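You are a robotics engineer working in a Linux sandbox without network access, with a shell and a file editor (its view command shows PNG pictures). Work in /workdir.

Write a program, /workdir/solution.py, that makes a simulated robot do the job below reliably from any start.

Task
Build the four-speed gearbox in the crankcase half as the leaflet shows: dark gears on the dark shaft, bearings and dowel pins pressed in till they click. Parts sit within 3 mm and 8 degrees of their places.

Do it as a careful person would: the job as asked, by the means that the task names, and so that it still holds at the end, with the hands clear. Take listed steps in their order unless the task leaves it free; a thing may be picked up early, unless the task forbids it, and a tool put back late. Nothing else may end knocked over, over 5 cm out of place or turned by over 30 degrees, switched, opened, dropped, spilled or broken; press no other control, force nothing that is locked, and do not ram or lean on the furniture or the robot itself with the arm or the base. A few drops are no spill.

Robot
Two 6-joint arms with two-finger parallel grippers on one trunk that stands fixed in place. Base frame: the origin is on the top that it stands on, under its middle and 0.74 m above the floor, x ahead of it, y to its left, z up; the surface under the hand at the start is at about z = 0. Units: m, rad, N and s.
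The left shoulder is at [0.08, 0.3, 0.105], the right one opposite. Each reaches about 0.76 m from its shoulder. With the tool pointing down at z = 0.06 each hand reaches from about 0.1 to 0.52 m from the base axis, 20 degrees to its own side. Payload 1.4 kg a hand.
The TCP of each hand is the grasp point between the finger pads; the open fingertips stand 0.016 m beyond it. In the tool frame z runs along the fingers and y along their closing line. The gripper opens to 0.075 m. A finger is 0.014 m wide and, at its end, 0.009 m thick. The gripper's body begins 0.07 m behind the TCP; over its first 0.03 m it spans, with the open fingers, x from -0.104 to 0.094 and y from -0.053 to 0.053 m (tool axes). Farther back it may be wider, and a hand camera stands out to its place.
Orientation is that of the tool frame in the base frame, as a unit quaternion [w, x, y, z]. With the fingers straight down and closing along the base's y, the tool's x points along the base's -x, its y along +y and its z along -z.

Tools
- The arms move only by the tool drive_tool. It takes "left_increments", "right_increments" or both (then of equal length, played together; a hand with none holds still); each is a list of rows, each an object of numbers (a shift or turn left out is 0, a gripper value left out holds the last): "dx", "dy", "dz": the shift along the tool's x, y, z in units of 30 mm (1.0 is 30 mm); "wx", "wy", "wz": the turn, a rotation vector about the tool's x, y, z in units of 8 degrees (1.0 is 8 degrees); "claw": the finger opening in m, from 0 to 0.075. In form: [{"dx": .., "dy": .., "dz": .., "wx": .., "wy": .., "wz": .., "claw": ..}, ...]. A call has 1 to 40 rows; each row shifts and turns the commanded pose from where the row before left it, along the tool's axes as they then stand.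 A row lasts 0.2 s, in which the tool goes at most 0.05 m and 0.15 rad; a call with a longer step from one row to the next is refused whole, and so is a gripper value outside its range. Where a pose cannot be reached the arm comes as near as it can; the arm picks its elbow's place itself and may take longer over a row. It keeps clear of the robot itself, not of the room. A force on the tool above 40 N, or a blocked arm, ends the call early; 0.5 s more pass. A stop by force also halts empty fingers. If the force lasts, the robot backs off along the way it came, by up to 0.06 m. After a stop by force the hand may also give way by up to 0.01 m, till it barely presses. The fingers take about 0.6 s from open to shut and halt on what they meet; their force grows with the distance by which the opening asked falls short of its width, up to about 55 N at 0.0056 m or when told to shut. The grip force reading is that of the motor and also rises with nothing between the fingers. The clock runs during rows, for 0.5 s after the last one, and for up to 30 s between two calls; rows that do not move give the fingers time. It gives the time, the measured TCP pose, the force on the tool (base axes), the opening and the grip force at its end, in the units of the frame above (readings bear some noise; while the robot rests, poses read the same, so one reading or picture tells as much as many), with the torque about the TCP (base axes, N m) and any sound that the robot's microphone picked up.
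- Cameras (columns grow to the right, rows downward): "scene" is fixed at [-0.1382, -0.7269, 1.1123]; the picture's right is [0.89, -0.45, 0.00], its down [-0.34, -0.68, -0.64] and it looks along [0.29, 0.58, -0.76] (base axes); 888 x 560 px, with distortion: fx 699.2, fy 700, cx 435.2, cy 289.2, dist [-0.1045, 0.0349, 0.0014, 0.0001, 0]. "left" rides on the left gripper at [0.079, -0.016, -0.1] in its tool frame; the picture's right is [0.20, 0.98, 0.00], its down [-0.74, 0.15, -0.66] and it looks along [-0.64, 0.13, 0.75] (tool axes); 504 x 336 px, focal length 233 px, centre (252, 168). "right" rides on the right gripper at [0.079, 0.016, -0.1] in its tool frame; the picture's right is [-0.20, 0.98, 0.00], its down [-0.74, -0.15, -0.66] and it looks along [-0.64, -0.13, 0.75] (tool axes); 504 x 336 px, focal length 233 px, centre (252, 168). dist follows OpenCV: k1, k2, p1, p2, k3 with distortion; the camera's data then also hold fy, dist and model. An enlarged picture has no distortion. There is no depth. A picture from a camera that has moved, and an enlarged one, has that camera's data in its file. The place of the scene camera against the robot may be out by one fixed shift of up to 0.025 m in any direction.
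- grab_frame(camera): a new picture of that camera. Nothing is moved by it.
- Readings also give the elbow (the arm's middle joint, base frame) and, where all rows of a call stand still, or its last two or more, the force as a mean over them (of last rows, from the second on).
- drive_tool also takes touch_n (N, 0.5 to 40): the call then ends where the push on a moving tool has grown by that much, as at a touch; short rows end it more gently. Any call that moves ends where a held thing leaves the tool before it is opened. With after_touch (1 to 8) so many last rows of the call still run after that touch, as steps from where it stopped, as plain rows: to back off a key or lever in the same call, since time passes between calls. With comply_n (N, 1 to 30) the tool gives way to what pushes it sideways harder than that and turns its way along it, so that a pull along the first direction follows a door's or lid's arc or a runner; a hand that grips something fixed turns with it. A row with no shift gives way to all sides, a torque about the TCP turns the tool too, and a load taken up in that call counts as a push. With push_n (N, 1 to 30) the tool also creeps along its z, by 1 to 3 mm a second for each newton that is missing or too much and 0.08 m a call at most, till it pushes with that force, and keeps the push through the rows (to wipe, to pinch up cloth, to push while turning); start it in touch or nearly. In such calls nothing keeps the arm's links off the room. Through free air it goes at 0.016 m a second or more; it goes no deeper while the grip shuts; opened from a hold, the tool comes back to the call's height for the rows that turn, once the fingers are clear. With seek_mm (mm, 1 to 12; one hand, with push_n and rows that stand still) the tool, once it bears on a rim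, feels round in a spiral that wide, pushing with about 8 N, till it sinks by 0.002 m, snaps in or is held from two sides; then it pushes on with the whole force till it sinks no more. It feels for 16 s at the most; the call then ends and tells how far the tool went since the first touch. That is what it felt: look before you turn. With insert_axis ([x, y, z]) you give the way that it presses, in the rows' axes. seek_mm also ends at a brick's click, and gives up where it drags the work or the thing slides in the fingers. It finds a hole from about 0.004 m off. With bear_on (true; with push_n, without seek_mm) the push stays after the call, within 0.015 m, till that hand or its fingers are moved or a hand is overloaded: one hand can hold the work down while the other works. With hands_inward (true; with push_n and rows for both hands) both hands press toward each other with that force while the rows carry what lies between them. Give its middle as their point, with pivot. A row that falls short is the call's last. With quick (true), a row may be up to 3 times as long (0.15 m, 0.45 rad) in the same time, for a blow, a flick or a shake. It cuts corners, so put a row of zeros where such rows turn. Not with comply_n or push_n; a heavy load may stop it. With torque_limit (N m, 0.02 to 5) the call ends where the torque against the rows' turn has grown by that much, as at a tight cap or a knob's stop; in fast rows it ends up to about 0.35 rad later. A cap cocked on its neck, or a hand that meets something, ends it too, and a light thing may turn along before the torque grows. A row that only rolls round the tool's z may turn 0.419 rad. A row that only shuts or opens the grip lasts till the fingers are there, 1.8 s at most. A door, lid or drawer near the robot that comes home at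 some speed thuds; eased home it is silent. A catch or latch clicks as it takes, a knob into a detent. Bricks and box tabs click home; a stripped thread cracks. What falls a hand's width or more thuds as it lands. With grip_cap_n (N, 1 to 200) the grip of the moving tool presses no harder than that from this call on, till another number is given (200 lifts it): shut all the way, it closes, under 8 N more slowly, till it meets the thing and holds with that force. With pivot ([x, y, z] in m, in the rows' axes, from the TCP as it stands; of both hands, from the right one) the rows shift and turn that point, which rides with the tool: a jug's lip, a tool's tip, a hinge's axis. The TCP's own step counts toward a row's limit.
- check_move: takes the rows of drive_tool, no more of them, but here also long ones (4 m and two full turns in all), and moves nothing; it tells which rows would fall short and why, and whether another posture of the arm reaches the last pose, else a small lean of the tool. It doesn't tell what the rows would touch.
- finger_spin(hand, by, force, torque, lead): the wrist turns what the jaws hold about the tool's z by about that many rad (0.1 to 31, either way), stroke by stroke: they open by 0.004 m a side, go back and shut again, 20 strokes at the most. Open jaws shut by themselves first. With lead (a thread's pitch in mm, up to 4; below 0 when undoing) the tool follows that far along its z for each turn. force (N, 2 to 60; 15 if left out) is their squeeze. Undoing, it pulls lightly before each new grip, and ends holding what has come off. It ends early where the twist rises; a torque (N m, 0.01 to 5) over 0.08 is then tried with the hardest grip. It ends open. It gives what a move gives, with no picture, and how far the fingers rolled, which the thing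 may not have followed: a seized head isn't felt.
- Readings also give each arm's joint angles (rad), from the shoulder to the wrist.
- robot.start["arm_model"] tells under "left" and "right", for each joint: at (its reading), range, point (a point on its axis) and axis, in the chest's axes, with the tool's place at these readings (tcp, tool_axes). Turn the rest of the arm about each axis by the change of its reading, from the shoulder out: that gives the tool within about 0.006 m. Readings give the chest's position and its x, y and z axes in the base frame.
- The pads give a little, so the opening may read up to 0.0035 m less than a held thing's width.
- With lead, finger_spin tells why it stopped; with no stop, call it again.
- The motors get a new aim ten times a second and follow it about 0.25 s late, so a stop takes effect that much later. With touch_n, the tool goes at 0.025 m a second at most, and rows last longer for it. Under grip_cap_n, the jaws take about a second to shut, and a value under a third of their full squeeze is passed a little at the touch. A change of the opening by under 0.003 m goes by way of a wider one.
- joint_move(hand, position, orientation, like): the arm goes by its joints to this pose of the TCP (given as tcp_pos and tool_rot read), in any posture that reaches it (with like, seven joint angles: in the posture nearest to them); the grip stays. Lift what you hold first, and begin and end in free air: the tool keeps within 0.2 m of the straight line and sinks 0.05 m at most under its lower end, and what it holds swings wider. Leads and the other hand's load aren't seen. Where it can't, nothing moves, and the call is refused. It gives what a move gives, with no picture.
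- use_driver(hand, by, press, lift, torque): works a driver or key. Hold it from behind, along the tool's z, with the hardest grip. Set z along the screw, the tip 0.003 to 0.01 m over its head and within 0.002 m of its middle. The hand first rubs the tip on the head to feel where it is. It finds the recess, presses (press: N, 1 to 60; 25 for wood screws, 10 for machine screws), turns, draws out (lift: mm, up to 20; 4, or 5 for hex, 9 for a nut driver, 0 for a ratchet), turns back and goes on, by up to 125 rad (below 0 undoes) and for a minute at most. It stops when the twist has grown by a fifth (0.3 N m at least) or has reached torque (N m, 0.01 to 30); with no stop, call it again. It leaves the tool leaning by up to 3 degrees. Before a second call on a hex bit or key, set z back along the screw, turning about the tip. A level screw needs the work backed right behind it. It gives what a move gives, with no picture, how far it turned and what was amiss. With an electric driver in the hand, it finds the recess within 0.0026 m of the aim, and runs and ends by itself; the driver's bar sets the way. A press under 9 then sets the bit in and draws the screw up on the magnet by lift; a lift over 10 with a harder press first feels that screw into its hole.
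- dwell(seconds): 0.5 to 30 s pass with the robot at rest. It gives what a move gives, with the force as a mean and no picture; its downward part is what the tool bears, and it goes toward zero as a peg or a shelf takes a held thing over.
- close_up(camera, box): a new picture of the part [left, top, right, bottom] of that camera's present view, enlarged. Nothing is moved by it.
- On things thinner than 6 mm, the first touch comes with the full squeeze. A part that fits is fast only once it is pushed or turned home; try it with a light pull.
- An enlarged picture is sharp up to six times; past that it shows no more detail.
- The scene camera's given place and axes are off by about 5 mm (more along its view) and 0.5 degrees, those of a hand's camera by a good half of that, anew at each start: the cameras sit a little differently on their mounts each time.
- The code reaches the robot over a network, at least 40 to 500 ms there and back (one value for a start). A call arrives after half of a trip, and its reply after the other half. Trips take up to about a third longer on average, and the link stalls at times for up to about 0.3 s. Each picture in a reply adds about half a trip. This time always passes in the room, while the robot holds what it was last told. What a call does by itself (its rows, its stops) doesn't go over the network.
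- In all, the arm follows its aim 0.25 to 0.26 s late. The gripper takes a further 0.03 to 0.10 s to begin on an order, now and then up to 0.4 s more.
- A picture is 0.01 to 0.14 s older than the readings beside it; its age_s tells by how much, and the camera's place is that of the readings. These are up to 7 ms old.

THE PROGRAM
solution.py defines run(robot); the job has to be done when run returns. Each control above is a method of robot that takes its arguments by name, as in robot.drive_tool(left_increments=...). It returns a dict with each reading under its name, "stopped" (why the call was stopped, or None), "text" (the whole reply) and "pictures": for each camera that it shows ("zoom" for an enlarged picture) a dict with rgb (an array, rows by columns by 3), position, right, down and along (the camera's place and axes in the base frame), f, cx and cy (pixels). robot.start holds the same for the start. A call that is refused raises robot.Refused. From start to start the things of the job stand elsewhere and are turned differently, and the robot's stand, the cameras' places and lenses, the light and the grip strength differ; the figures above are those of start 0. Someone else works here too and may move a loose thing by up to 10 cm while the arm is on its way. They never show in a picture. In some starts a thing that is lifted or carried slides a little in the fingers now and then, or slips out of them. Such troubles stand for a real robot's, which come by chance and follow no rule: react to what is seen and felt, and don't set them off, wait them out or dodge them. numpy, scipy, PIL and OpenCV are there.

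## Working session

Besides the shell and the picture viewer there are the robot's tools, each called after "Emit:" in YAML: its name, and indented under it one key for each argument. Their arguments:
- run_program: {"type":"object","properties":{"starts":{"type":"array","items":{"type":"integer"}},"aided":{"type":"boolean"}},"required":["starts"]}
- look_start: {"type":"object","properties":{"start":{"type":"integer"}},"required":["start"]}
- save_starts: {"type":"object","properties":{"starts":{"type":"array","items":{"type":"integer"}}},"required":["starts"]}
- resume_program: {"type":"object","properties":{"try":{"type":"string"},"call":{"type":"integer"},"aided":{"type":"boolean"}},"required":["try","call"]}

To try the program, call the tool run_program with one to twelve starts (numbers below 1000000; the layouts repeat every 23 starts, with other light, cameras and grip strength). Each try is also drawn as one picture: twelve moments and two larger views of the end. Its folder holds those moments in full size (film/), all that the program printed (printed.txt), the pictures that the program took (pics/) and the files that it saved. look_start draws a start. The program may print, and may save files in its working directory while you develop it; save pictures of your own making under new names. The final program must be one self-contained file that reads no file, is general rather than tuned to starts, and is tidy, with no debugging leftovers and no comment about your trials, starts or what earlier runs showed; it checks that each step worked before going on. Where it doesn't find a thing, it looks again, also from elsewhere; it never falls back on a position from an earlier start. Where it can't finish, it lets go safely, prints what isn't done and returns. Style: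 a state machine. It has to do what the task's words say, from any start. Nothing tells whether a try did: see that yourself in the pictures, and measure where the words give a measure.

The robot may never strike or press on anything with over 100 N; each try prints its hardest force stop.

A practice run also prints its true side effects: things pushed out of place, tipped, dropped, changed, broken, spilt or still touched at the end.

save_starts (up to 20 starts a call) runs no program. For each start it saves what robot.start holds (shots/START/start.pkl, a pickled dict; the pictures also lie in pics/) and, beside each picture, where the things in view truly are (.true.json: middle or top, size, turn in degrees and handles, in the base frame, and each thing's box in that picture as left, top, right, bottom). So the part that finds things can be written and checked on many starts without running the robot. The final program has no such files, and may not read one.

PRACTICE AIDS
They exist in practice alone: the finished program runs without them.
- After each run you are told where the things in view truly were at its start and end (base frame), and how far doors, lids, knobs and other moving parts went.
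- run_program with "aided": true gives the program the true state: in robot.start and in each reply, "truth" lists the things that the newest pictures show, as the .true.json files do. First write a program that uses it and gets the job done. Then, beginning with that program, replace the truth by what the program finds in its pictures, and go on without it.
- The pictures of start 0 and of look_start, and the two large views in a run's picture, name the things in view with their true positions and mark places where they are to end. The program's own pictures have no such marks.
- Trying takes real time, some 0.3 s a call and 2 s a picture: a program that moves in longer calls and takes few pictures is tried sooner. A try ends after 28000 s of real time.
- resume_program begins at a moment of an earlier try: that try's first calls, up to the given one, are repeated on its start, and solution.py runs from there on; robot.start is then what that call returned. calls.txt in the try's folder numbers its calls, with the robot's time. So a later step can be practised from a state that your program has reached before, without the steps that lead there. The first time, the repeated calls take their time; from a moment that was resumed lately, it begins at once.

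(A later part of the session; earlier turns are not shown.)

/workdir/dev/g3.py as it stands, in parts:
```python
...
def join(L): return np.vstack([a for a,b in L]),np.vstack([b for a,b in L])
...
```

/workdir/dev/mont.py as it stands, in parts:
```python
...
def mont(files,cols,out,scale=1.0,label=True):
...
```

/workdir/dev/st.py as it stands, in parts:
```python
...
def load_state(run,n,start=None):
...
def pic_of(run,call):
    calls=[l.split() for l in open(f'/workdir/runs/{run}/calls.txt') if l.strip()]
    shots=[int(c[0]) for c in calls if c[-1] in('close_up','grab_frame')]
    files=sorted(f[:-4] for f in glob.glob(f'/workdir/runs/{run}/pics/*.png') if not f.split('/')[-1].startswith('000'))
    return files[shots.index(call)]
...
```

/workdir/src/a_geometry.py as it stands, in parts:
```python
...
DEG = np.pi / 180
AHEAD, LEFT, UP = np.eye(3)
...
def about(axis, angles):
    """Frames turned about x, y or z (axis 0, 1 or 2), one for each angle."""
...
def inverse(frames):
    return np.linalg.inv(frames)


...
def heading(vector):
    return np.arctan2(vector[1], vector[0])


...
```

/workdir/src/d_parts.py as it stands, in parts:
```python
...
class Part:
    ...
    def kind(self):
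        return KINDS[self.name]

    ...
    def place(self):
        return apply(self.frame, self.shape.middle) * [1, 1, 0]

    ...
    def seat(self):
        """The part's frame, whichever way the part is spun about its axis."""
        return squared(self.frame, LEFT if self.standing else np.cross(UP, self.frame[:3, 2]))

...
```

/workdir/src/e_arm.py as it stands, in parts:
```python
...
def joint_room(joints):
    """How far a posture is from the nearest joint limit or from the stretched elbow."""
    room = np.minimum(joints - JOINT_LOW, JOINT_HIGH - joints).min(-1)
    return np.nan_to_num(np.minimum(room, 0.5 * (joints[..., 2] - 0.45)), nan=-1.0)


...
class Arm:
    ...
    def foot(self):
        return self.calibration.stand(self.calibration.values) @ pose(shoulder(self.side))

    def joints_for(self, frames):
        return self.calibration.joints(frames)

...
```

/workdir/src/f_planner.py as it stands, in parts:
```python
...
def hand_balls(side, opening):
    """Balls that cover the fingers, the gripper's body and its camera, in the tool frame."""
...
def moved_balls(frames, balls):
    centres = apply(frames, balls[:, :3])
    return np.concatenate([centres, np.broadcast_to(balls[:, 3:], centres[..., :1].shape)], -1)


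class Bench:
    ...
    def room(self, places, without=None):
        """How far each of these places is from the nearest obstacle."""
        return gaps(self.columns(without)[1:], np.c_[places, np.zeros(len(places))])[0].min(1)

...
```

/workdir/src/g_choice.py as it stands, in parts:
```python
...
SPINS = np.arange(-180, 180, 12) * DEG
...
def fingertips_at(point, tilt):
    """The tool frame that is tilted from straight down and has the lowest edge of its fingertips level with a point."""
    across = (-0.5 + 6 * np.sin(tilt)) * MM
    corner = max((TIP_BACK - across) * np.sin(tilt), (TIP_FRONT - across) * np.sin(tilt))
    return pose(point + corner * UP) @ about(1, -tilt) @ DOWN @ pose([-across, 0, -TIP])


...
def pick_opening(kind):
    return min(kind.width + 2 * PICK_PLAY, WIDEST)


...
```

View /workdir/dev/a.png

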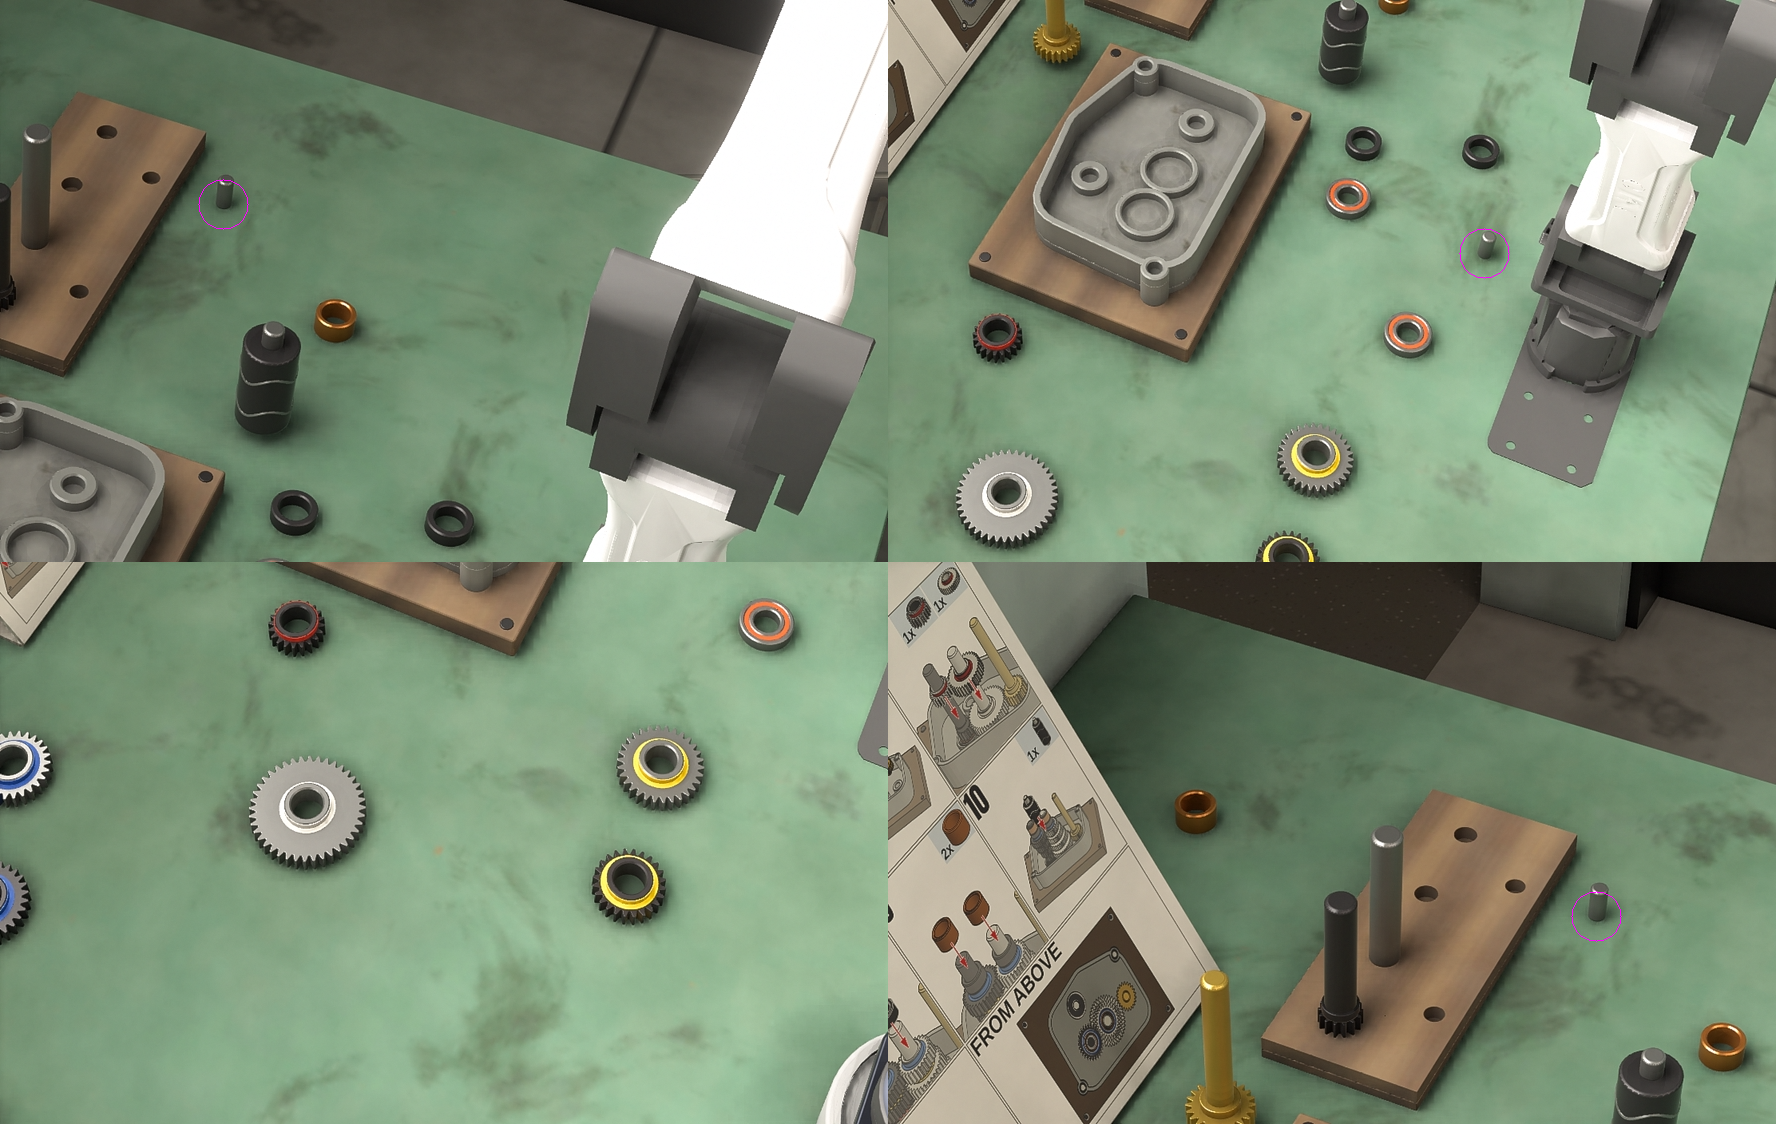

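```bash
cd /workdir/dev && cat > t3.py <<'EOF'
from st import *
for s in range(12):
    run=f'014_start{s}'
    ns=sorted(glob.glob(f'/workdir/runs/{run}/state*.pkl'))
    j0=load_state(run,0);j1=load_state(run,int(ns[-1][-6:-4]))
    feet=[h.foot[:3,3] for h in j1.hands]
    d=[(np.linalg.norm((p.place-f)[:2]),p.name,np.degrees(heading(p.place-f)).round(),'LR'[i]) for p in j0.bench.loose for i,f in enumerate(feet)]
    d.sort();print(s,[(round(a*1000),b,c,e) for a,b,c,e in d[:3]], 'minx',round(min(p.place[0]-feet[1][0]+0.06 for p in j0.bench.loose)*1000))
job=load_state('014_start10',18);h=job.hands[1];part=[p for p in job.bench.loose if p.name=='dowel pin'][0]
print((h.foot[:3,3]*1000).round())
tilts=np.arange(-40,55,5)*DEG
holds=np.array([inverse(fingertips_at(part.kind.grip*UP,t)) for t in tilts])
frames=part.seat@about(2,SPINS)@inverse(holds)[:,None]
J=h.joints_for(frames);room=joint_room(J);balls=hand_balls(h.side,pick_opening(part.kind))
print('     ',' '.join('%7d'%round(np.degrees(s)) for s in SPINS))
for i,t in enumerate(tilts):
    o=[]
    for j in range(len(SPINS)):
        B=moved_balls(frames[i,j],balls);low=B[:,2]-B[:,3]<0.2
        dist=(np.hypot(*(B[low,:2]-h.foot[:2,3]).T)-B[low,3]).min()
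        o.append('%3d/%3d'%(dist*1000,room[i,j]*100) if room[i,j]>-0.1 else '   -   ')
    print('%5d'%round(np.degrees(t)),' '.join(o), 'z%d'%((B[:,2]-B[:,3]).min()*1000))
EOF
python3 t3.py; ls /workdir/dev
```

```text
0 [(176, 'spacer ring', np.float64(17.0), 'R'), (178, 'blue dark gear', np.float64(3.0), 'L'), (203, 'spacer ring', np.float64(50.0), 'R')] minx 116
1 [(140, 'bearing', np.float64(56.0), 'R'), (173, 'red dark gear', np.float64(4.0), 'L'), (177, 'bearing', np.float64(-20.0), 'L')] minx 128
2 [(153, 'bronze bush', np.float64(-50.0), 'R'), (193, 'blue bright gear', np.float64(8.0), 'R'), (234, 'bearing', np.float64(23.0), 'R')] minx 159
3 [(166, 'spacer ring', np.float64(-17.0), 'R'), (173, 'spacer ring', np.float64(-55.0), 'R'), (192, 'yellow dark gear', np.float64(8.0), 'R')] minx 110
4 [(161, 'red bright gear', np.float64(-20.0), 'L'), (185, 'yellow bright gear', np.float64(22.0), 'L'), (207, 'shift drum', np.float64(72.0), 'R')] minx 124
5 [(119, 'bearing', np.float64(20.0), 'R'), (226, 'white bright gear', np.float64(-76.0), 'L'), (238, 'blue bright gear', np.float64(-51.0), 'L')] minx 127
6 [(174, 'red bright gear', np.float64(42.0), 'R'), (224, 'bearing', np.float64(-24.0), 'R'), (233, 'yellow dark gear', np.float64(28.0), 'R')] minx 184
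7 [(143, 'bearing', np.float64(-25.0), 'R'), (180, 'dowel pin', np.float64(-66.0), 'R'), (232, 'bearing', np.float64(40.0), 'R')] minx 134
8 [(157, 'bearing', np.float64(29.0), 'R'), (189, 'blue dark gear', np.float64(72.0), 'R'), (223, 'dowel pin', np.float64(-10.0), 'R')] minx 117
9 [(152, 'bearing', np.float64(-21.0), 'L'), (154, 'yellow bright gear', np.float64(-72.0), 'L'), (174, 'bronze bush', np.float64(2.0), 'R')] minx 115
10 [(84, 'dowel pin', np.float64(-36.0), 'R'), (103, 'bearing', np.float64(23.0), 'R'), (164, 'spacer ring', np.float64(-53.0), 'R')] minx 128
11 [(146, 'yellow dark gear', np.float64(58.0), 'R'), (152, 'bearing', np.float64(-40.0), 'R'), (158, 'blue dark gear', np.float64(11.0), 'R')] minx 137
[  64. -279.  101.]
         -180    -168    -156    -144    -132    -120    -108     -96     -84     -72     -60     -48     -36     -24     -12       0      12      24      36      48      60      72      84      96     108     120     132     144     156     168
  -40  -2/  0   8/ 25  18/ 36  31/ 40  45/ 39  59/ 37  63/ 35  63/ 33  65/ 32  67/ 30  70/ 29  74/ 28  77/ 28  74/ 28  70/ 29  67/ 30  65/ 31  63/ 33  60/ 35  55/ 37  45/ 39  31/ 40  18/ 36   8/ 30  -2/ 25   0/ 20   0/ 17  -4/ 16   0/  2    -    z11
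  -35  -2/  6   8/ 30  18/ 35  28/ 39  41/ 39  54/ 38  63/ 37  63/ 36  65/ 34  67/ 33  70/ 32  74/ 31  73/ 31  70/ 31  66/ 32  63/ 33  59/ 34  56/ 36  53/ 37  51/ 38  41/ 39  28/ 39  18/ 35   8/ 30  -2/ 25   0/ 21  -2/ 15 -10/ 12  -2/ -1    -    z13
  -30  -2/ 14   8/ 30  18/ 34  26/ 38  37/ 39  49/ 39  62/ 39  63/ 38  65/ 37  67/ 36  68/ 35  64/ 34  60/ 34  57/ 34  54/ 35  51/ 36  49/ 37  49/ 38  49/ 38  49/ 39  37/ 39  26/ 38  18/ 34   8/ 29  -2/ 24   0/ 16  -7/  7 -17/  3  -8/ -8    -    z13
  -25  -2/ 21   8/ 28  18/ 33  25/ 37  34/ 39  44/ 40  56/ 40  63/ 39  65/ 39  63/ 38  58/ 38  53/ 37  48/ 37  44/ 37  41/ 38  40/ 38  41/ 39  43/ 39  46/ 40  45/ 39  34/ 39  25/ 37  19/ 33   8/ 28  -2/ 20   0/ 11 -12/  0 -25/ -5    -      0/ -2 z13
  -20  -2/ 18   8/ 26  18/ 32  26/ 36  31/ 38  40/ 40  51/ 40  62/ 41  64/ 41  56/ 40  49/ 40  42/ 40  36/ 40  32/ 40  30/ 40  31/ 40  34/ 40  40/ 41  47/ 40  40/ 40  31/ 38  26/ 35  18/ 31   8/ 26  -2/ 18  -1/  8 -16/ -4    -       -     -1/  8 z13
  -15  -3/ 17   8/ 24  18/ 30  25/ 34  29/ 38  36/ 40  45/ 41  56/ 42  62/ 42  52/ 42  42/ 42  32/ 42  24/ 42  19/ 42  19/ 42  23/ 42  30/ 42  39/ 42  45/ 41  36/ 39  29/ 37  25/ 34  18/ 30   8/ 24  -3/ 17  -8/  8 -25/ -2    -    -25/ -2  -8/  8 z13
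  -10  -3/ 17   8/ 24  18/ 29  25/ 33  29/ 37  33/ 39  40/ 41  50/ 42  60/ 43  49/ 44  36/ 44  24/ 44  14/ 44   7/ 44   9/ 44  17/ 44  29/ 43  41/ 42  40/ 41  33/ 39  29/ 36  25/ 33  18/ 29   8/ 23  -3/ 17 -10/ 10 -26/  4    -    -26/  0 -10/ 10 z13
   -5   0/ 18   8/ 23  18/ 28  25/ 32  29/ 36  30/ 39  35/ 41  44/ 43  53/ 44  48/ 45  33/ 46  19/ 46   5/ 46  -3/ 46   2/ 46  16/ 45  30/ 44  44/ 43  35/ 41  30/ 38  29/ 35  25/ 32  18/ 28   8/ 23   0/ 17  -6/  2    -       -       -     -6/ -1 z13
    0  -4/  0   8/ 22  18/ 27  25/ 31  29/ 34  29/ 38  31/ 40  38/ 42  47/ 44  49/ 46  33/ 46  16/ 47   0/ 47 -14/ 47   1/ 46  18/ 46  34/ 44  38/ 42  31/ 40  29/ 37  29/ 34  25/ 30  19/ 26   8/ 22  -4/  5    -       -       -       -       -    z13
    5    -      8/  3  18/ 25  25/ 28  29/ 32  29/ 36  28/ 39  32/ 41  40/ 43  49/ 43  34/ 43  17/ 43   0/ 44  -9/ 43   5/ 43  22/ 43  40/ 42  32/ 41  28/ 39  29/ 35  29/ 32  25/ 28  18/ 24   8/  8    -       -       -       -       -       -    z13
   10    -       -     18/  7  25/ 26  29/ 29  29/ 33  26/ 36  27/ 39  33/ 41  40/ 41  38/ 40  20/ 40   5/ 40   0/ 40  12/ 40  28/ 40  33/ 40  28/ 39  26/ 36  29/ 33  29/ 29  25/ 26  18/ 11    -       -       -       -       -       -       -    z13
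   15    -       -       -     25/  9  29/ 26  29/ 30  25/ 33  23/ 37  26/ 39  32/ 38  33/ 38  20/ 38   5/ 38   3/ 38  19/ 38  32/ 38  26/ 39  23/ 37  25/ 33  29/ 30  29/ 26  25/ 14  18/ -6    -       -       -       -       -       -       -    z13
   20    -       -       -     25/ -8  29/ 11  29/ 26  25/ 29  20/ 33  19/ 36  21/ 37  18/ 36  16/ 35   3/ 35   3/ 35  18/ 36  21/ 36  19/ 37  20/ 33  25/ 29  29/ 26  29/ 16  25/ -3    -       -       -       -       -       -       -       -    z13
   25    -       -       -       -     29/ -6  29/ 12  25/ 25  18/ 28  14/ 31  11/ 35   5/ 34   1/ 33   0/ 33   1/ 33   5/ 34  11/ 35  14/ 32  18/ 28  25/ 25  29/ 17  29/ -1    -       -       -       -       -       -       -       -       -    z13
   30    -       -       -       -       -     29/ -6  25/ 11  18/ 22  10/ 25   5/ 28  -4/ 32 -13/ 26 -16/ 21 -13/ 24  -5/ 32   5/ 28  10/ 25  18/ 22  25/ 16  29/ -1    -       -       -       -       -       -       -       -       -       -    z13
   35    -       -       -       -       -       -     25/ -8  18/  7   9/ 17   3/ 18 -10/ 20 -24/ 19 -32/  6 -24/ 17 -10/ 21   3/ 18   9/ 17  18/ 12  25/ -4    -       -       -       -       -       -       -       -       -       -       -    z13
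   40    -       -       -       -       -       -       -       -      8/ -1  -2/  7  -9/  4 -26/  2 -41/ -6 -26/  2  -9/  4  -2/  7   8/  2    -       -       -       -       -       -       -       -       -       -       -       -       -    z13
   45    -       -       -       -       -       -       -       -       -       -       -       -       -       -       -       -       -       -       -       -       -       -       -       -       -       -       -       -       -       -    z13
   50    -       -       -       -       -       -       -       -       -       -       -       -       -       -       -       -       -       -       -       -       -       -       -       -       -       -       -       -       -       -    z13
a.png
b.png
ba0.pkl
ba1.pkl
ba2.pkl
ba3.pkl
build.py
c1.py
cases.pkl
common.py
data.py
drops.py
e2.py
e3.py
e4.py
ed.py
extra.py
g1.py
g2.py
g3.py
g4.py
g5.py
g6.py
g7.py
g8.py
hooks.py
ins.py
k0.py
k1.py
k2.py
k3.py
k4.py
k5.py
k6.py
k7.py
k8.py
leaflet.png
lib0.py
m1.png
mock.py
mont.py
o1.txt
o2.txt
obs.pkl
ov.py
p1.py
p2.py
plot.py
probe1.py
q.py
rect.py
s1.py
s2.py
s3.py
s4.py
s5.py
s6.py
st.py
t1.py
t2.py
t3.py
v1.py
v2.py
vis0.py
x1.py
x10.py
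x11.py
x12.py
x13.py
x2.py
x3.py
x4.py
x5.py
x6.py
x7.py
x8.py
x9.py
```

```bash
cd /workdir && python3 dev/ins.py 014_start11 | cut -c1-900; awk '$1>=40' runs/014_start11/log.txt | cut -c1-230 | head -90
```

```text
014_start11
 SEARCH
53 (bearing, main) r c5 t5 EXC@65:CARRY'stopped in row 14 (right hand): the held thing le
69 (bearing, main) r c6 t0 s8 [0.1 0.2 -2.9]F2 h6.1 PRESS click10 T0[26 35]
106 (bearing, counter) SEARCH RETIRE
  41  189.1   detect 3 
  43  195.4   detect 3 
  45  203.1   detect 3 
  47  208.4   detect 3 counter shaft [ 469. -595.] 112; counter shaft [ 467. -538.] 81
  49  214.2   detect 1 
  51  218.1   detect 1 
  53  222.0   detect 1 
  53  222.0   case [ 351.5 -384.8    0. ] card [ 538.5 -369.6    0. ] missing ['dowel pin']
  53  222.0    bearing [ 228. -546.] 191; bearing [ 169. -385.] 123; main shaft [ 467. -538.] 81; counter shaft [ 469. -595.] 112; kick shaft [ 280. -736.] 131; white bright gear [355.   3.] 235; red bright gear [ 494. -320.] 273;
  53  222.0 CHOOSE ('bearing', 'main')
  53  222.0   plan right  cost 5.8 tilt 5.0 spin -60.0 from [ 228.3 -545.6] 
  53  222.0 APPROACH 
  56  231.1   fit bearing q0.73 n252 d [-0.5 -3.9  3.9] [-0.2  0.2 -9.1] at [ 227.8 -549.5    3.9] z [0.2 0.2]
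  56  231.1   rival red dark gear 0 own 140
  56  231.1   rival spacer ring 0 own 140
  56  231.1   rival yellow dark gear 0 own 140
  56  231.1   rival bronze bush 3 own 140
  57  231.1    truth [ 178. -397.    5.] tilt 0 z [0. 9.]
  57  231.1 GRASP 
  58  233.8   centre True 0 [ 0.9 -0.8] h -0.2
  60  235.2   fit bearing q0.70 n249 d [0.1 0.  0.2] [0.1 0.2 6.6] at [ 228.  -546.9    0.2] z [ 0.2 -0.1]
  61  237.0   centre True 1 [-0.2  0.3] h 0.5
  64  240.5   fit bearing q0.72 n215 d [-0.1 -0.3  0.7] [0.1 0.5 3.5] at [ 228.2 -546.9   21.4] z [ 0.5 -0.2]
  64  240.5   hold [ 0.3  0.1 21.1] [-4.5  0.2] w 30.1 
  64  240.5 CARRY 
  65  244.9     . drive r 17  p [ 359.5 -356.4  132.6] F [ 0.5 -0.1 -0.8] w 0.1 37.2 stopped in row 14 (right hand): the held thing left the tool; the commanded pose is now the measured one {'heard': 'thud', 'stopped in row 14 (ri
  65  244.9     TEXT ['heard: thud', 'stopped in row 14 (right hand): the held thing left the tool; the commanded pose is now the measured one']
  65  244.9   EXC Interrupted('stopped in row 14 (right hand): the held thing left the tool; the commanded pose is now the measured one') ['carry:2004', 'travel:1627', 'follow:921', 'command:905', 'send:1595', 'send:887']
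  65  244.9 RECOVER 
  69  250.2 CHOOSE ('bearing', 'main')
  69  250.2   plan right  cost 6.6 tilt 0.0 spin -72.0 from [ 169.4 -385. ] 
  69  250.2 APPROACH 
  72  256.4   fit bearing q0.68 n251 d [-0.6  1.9 -0.1] [ 0.1 -0.  -1. ] at [ 168.8 -383.1   -0.1] z [-0.1 -0.1]
  72  256.4   rival red dark gear 0 own 116
  72  256.4   rival spacer ring 0 own 116
  72  256.4   rival yellow dark gear 0 own 116
  72  256.4   rival bronze bush 11 own 116
  73  256.4    truth [ 178. -397.    5.] tilt 0 z [0. 9.]
  73  256.4 GRASP 
  74  259.4   centre True 0 [ 0.1 -1.2] h -0.8
  76  260.8   fit bearing q0.66 n252 d [0.4 0.6 0.2] [0.1 0.1 8.4] at [ 169.4 -383.3    0.2] z [ 0.1 -0.1]
  78  263.8   centre True 2 [ 0.4 -0.3] h -0.6
  81  266.8   fit bearing q0.68 n220 d [-0.2 -0.2  0.7] [0.3 0.4 5.8] at [ 169.8 -383.6   24.4] z [-0.   0.1]
  81  266.8   hold [-0.4  0.1 19.8] [ 0.5 -0. ] w 30.0 
  81  266.8 CARRY 
  83  272.3   fit Case q0.75 n611 d [-0.6  0.9 -1.3] [ 0.2  0.1 -0.1] at [ 350.9 -383.8   -1.3] z [ 0.1 -0.2]
  84  272.3   fit bearing q0.64 n220 d [-0.   0.1  0.1] [ 0.1 -0.  -8. ] at [ 351.5 -344.8   59.7] z [-0.6 -0.1]
  85  275.8   hold [-0.4  0.1 19.7] [ 0.4 -0.1] w 30.0 short 8.2 spin -72.3
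  85  275.8 ALIGN 
  87  278.1   centre True 2 [-1.4  0.7] h 2.4
  88  278.1   fit Case q0.76 n578 d [-0.1 -0.1  0.1] [0. 0. 0.] at [ 351.4 -384.8    0.1] z [ 0. -0.]
  90  281.5   centre True 2 [0.5 0.4] h 2.3
  90  281.5 ENTER 
  91  283.7   lower [ 0.1  0.2 -2.9] aim -7.0 F [-2.  -0.1  2.3]
  91  283.7   height 6.1
  91  283.7 INSERT 
  91  283.7   height 6.1
  91  283.7 RELEASE 
  94  287.7 PRESS 
  96  291.1   fit Case q0.77 n525 d [-0.4 -1.8  0.5] [-0.1 -0.1 -0.3] at [ 351.1 -386.6    0.5] z [-0.1  0.1]
  99  295.7   centre True 2 [-0.3  0.4] h 0.3
 100  297.5   lower [0.  0.6 2.1] aim 0.0 F [-0.3  0.4  1.1]
 101  299.0     . drive r 4  p [ 359.2 -358.7   50.1] F [-1.  -0.8  9.2] w 11.5 0.1  {'heard': 'snap'}
 101  299.0   bear 10 [-1.  -0.8  9.2] [ 351.3 -343.6   51.4] True
 104  303.4 CHECK 
 105  303.4   fit Case q0.75 n809 d [-0.4  1.9  0.3] [ 0.1 -0.1  0.3] at [ 351.1 -382.8    0.3] z [-0.1 -0.1]
 106  303.4   fit bearing q0.49 n229 d [0.3 2.1 5.1] [-2.4  0.7 -2. ] at [ 352.  -342.2   31.1] z [1.  2.2]
 106  303.4    truth [ 360. -358.   31.] tilt 0 z [26. 35.]
 106  303.4 CHOOSE ('bearing', 'counter')
 106  303.4 SEARCH 
 108  309.4   detect 2 
 110  318.3   detect 2 bearing LYING [ 498. -321.] 36; dowel pin [ 190. -335.] 30
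 112  329.1   detect 1 
 115  340.4   detect 1 
 116  340.4   detect 1 
 117  340.4   detect 1 
 118  340.4   detect 1 
 119  340.4   detect 1 
 120  340.4   detect 1 
 123  367.5   detect 1 
 124  367.5   detect 1 
 125  367.5   detect 1 
 126  367.5   detect 1 
 127  367.5   detect 1 
 128  367.5   detect 1 
 130  388.5   detect 1 
 132  395.5   detect 1 
 134  404.0   detect 1 
 136  409.6   detect 1 
 138  419.3   detect 1 
```

```bash
cd /workdir && sed -n 1,45p runs/014_start11/log.txt | cut -c1-250; awk '$1>=138' runs/014_start11/log.txt | cut -c1-330; ls runs/014_start11 runs/014_start11/film
```

```text
   0    0.0 SURVEY 
   5   10.9   case [ 351.5 -384.8    0. ] card [ 538.5 -369.6    0. ] missing ['bearing', 'main shaft', 'counter shaft', 'kick shaft', 'white bright gear', 'red bright gear', 'red dark gear', 'yellow bright gear', 'yellow dark gear', 'blue bright gea
   5   10.9    
   5   10.9 SEARCH 
   6   10.9   detect 15 bearing [ 228. -546.] 191; kick shaft [ 280. -736.] 131; bronze bush [ 352. -556.] 125; bronze bush [ 351. -632.] 124; spacer ring [ 273. -808.] 102
   7   10.9   detect 15 bearing [ 228. -546.] 181; blue dark gear [ 208. -257.] 167; bronze bush [ 352. -556.] 129
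   8   10.9   detect 15 blue bright gear [ 272. -104.] 239; white bright gear [355.   3.] 235; red dark gear [ 314. -180.] 109
   9   10.9   detect 15 shift drum [ 437. -778.] 125; bronze bush [ 351. -632.] 121
  10   10.9   detect 15 red bright gear [ 494. -320.] 273
  11   10.9   detect 15 yellow bright gear [ 483. -134.] 251; white bright gear [355.   3.] 183
  14   82.2   detect 6 bearing [ 228. -546.] 187; spacer ring [ 156. -632.] 110; spacer ring [ 273. -808.] 102
  15   82.2   detect 6 bearing [ 228. -546.] 180
  16   82.2   detect 6 yellow dark gear [ 130. -162.] 183; red dark gear [ 314. -180.] 110; spacer ring [ 272. -103.] 66
  17   82.2   detect 6 
  18   82.2   detect 6 bearing [ 495. -320.] 60
  19   82.2   detect 6 yellow bright gear [ 483. -134.] 251
  21  122.2   fit Fingers q0.72 n284 d [ 1.6 -0.6  2.9] [-0.  -0.1  0.1] at [ 1.6 -0.6  2.9] z [-0.1  0. ]
  22  122.2   fit Case q0.54 n898 d [  7.6 -10.4   2.1] [-0.1 -2.   1.4] at [ 359.1 -395.2    2.1] z [-2.   0.1]
  22  122.2   fit Case q0.72 n879 d [ 12.9 -12.6  -1.2] [-0.5 -0.4  1. ] at [ 364.4 -397.3   -1.2] z [-0.4  0.5]
  23  122.2   fit Case q0.72 n878 d [-0.1 -0.1 -0.1] [0.  0.1 0.1] at [ 351.4 -384.9   -0.1] z [ 0.1 -0. ]
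  25  128.8   detect 4 bearing [ 169. -385.] 123; bearing [ 228. -550.] 111
  27  137.3   detect 3 
  29  145.4   detect 3 dowel pin [ 274. -693.] 35
  31  152.3   detect 3 dowel pin [ 276. -692.] 27
  33  161.3   detect 3 
  35  170.6   detect 3 dowel pin [ 272. -691.] 25
  37  177.0   detect 3 counter shaft [ 474. -595.] 87
  39  182.8   detect 3 
  41  189.1   detect 3 
  43  195.4   detect 3 
  45  203.1   detect 3 
  47  208.4   detect 3 counter shaft [ 469. -595.] 112; counter shaft [ 467. -538.] 81
  49  214.2   detect 1 
  51  218.1   detect 1 
  53  222.0   detect 1 
  53  222.0   case [ 351.5 -384.8    0. ] card [ 538.5 -369.6    0. ] missing ['dowel pin']
  53  222.0    bearing [ 228. -546.] 191; bearing [ 169. -385.] 123; main shaft [ 467. -538.] 81; counter shaft [ 469. -595.] 112; kick shaft [ 280. -736.] 131; white bright gear [355.   3.] 235; red bright gear [ 494. -320.] 273; red dark gear [ 314
  53  222.0 CHOOSE ('bearing', 'main')
  53  222.0   plan right  cost 5.8 tilt 5.0 spin -60.0 from [ 228.3 -545.6] 
  53  222.0 APPROACH 
  56  231.1   fit bearing q0.73 n252 d [-0.5 -3.9  3.9] [-0.2  0.2 -9.1] at [ 227.8 -549.5    3.9] z [0.2 0.2]
  56  231.1   rival red dark gear 0 own 140
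  56  231.1   rival spacer ring 0 own 140
  56  231.1   rival yellow dark gear 0 own 140
  56  231.1   rival bronze bush 3 own 140
 138  419.3   detect 1 
 140  428.0   detect 1 
 142  433.9   detect 1 
 144  440.2   detect 1 
 146  446.2   detect 1 
 148  452.3   detect 1 
 150  460.1   detect 1 
 152  466.4   detect 1 
 154  472.8   detect 1 
 156  478.4   detect 1 
 158  483.5   detect 1 
 158  483.5   case [ 351.5 -384.8    0. ] card [ 538.5 -369.6    0. ] missing ['bearing']
 158  483.5    main shaft [ 467. -538.] 81; counter shaft [ 469. -595.] 112; kick shaft [ 280. -736.] 131; white bright gear [355.   3.] 235; red bright gear [ 494. -320.] 273; red dark gear [ 314. -180.] 110; yellow bright gear [ 483. -134.] 251; yellow dark gear [ 130. -162.] 183; blue bright gear [ 272. -104.] 239; blue dark 
 158  483.5 RETIRE 
 159  490.1 Not done: bearing (counter) is not in place.
Not done: main shaft (main) is not in place.
Not done: counter shaft (counter) is not in place.
Not done: white bright gear (counter) is not in place.
Not done: kick shaft (kick) is not in place.
Not done: red dark gear (main) is not in place.
Not done: r
 159  490.1 calib left [ 0.  -8.5 -0.6  3.3  0.2 -1.6] [ 4.1 17.5 14.2 15.1  9.5  9.5] [0. 0. 0. 0. 0. 0. 0. 0. 0. 0. 0. 0. 0.] [0. 0. 0.] [0. 0. 0.]
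 159  490.1 calib right [ 1.6  1.9 -9.3  4.  -1.8 -1. ] [ 5.5 14.9 15.3  7.5  2.8  7.2] [ 0.   0.1 -0.   0.6  0.3  1.2 -0.   0.2  0.   0.1  0.  -0.   0.4] [-6.8 13.5 -0.9] [ 0.3 -0.6  0. ]
runs/014_start11:
calls.txt
film
film.png
log.txt
ov
pics
printed.txt
rec.pkl
solution.py
state00.pkl
state01.pkl

runs/014_start11/film:
00_0s.png
01_16s.png
02_48s.png
03_90s.png
04_114s.png
05_137s.png
06_183s.png
07_222s.png
08_276s.png
09_348s.png
10_410s.png
11_490s.png
```

View /workdir/runs/014_start11/film.png

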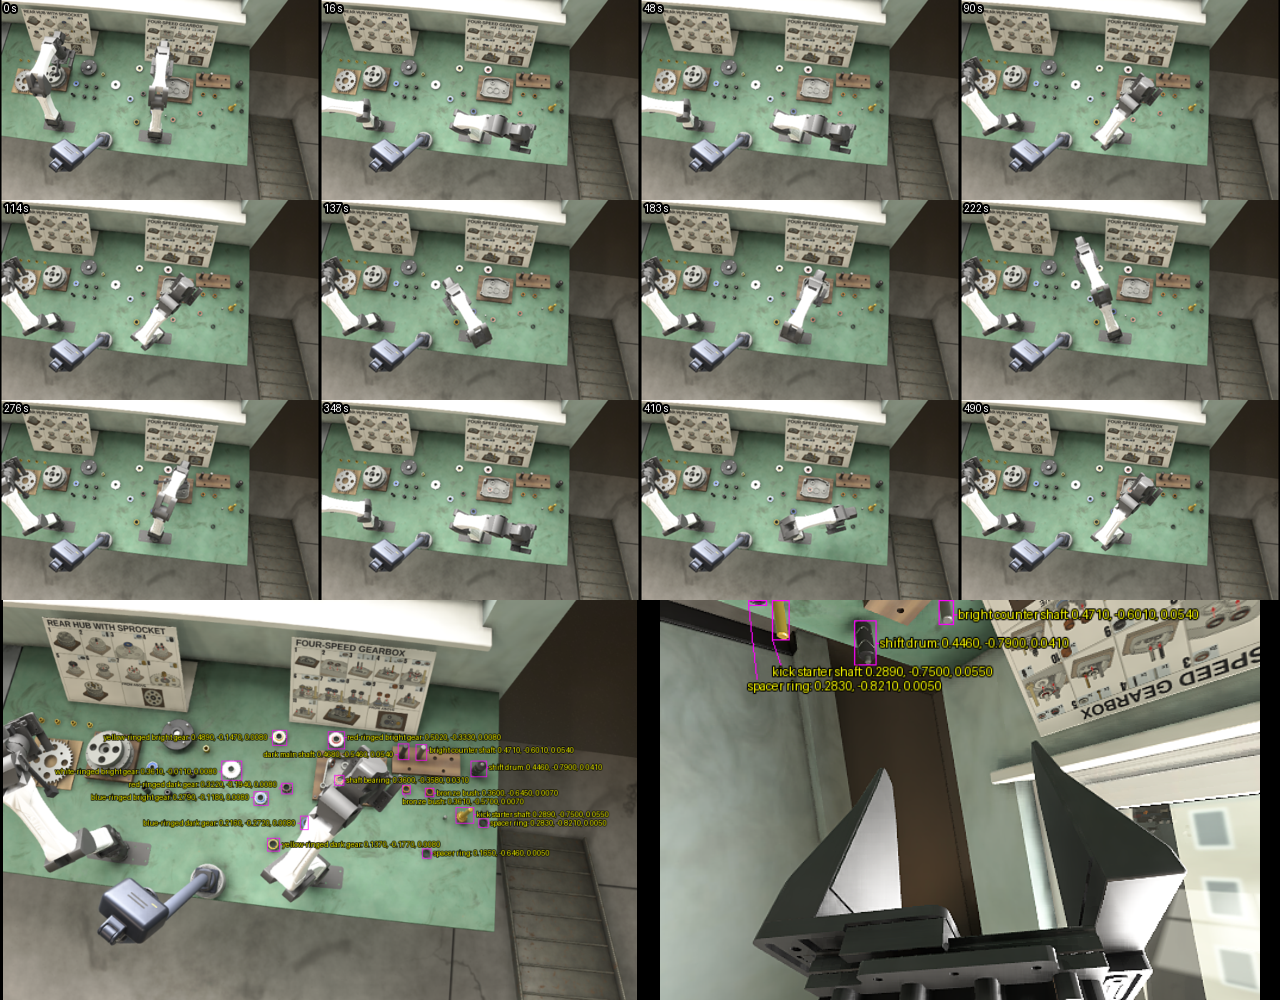

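```bash
cd /workdir/dev && cat > pv.py <<'EOF'
from st import *
run=sys.argv[1];ims=[]
for c in sys.argv[2:]:
    im=cv2.resize(cv2.imread(pic_of(run,int(c))+'.png'),(600,400));cv2.putText(im,c,(3,14),0,.5,(0,255,0),1);ims.append(im)
mont(ims,min(3,len(ims)),'/workdir/dev/a.png')
EOF
python3 pv.py 014_start11 83 96 105 108 110 112 115 116 119; sed -n 60,72p ../runs/014_start11/calls.txt
```

```text
60 235.5 s close_up
61 237.0 s drive_tool
62 238.7 s drive_tool
63 240.5 s drive_tool
64 240.7 s close_up
65 244.9 s drive_tool
66 245.9 s drive_tool
67 247.1 s drive_tool
68 249.2 s drive_tool
69 250.2 s joint_move
70 252.2 s joint_move
71 256.4 s drive_tool
72 256.6 s close_up
```

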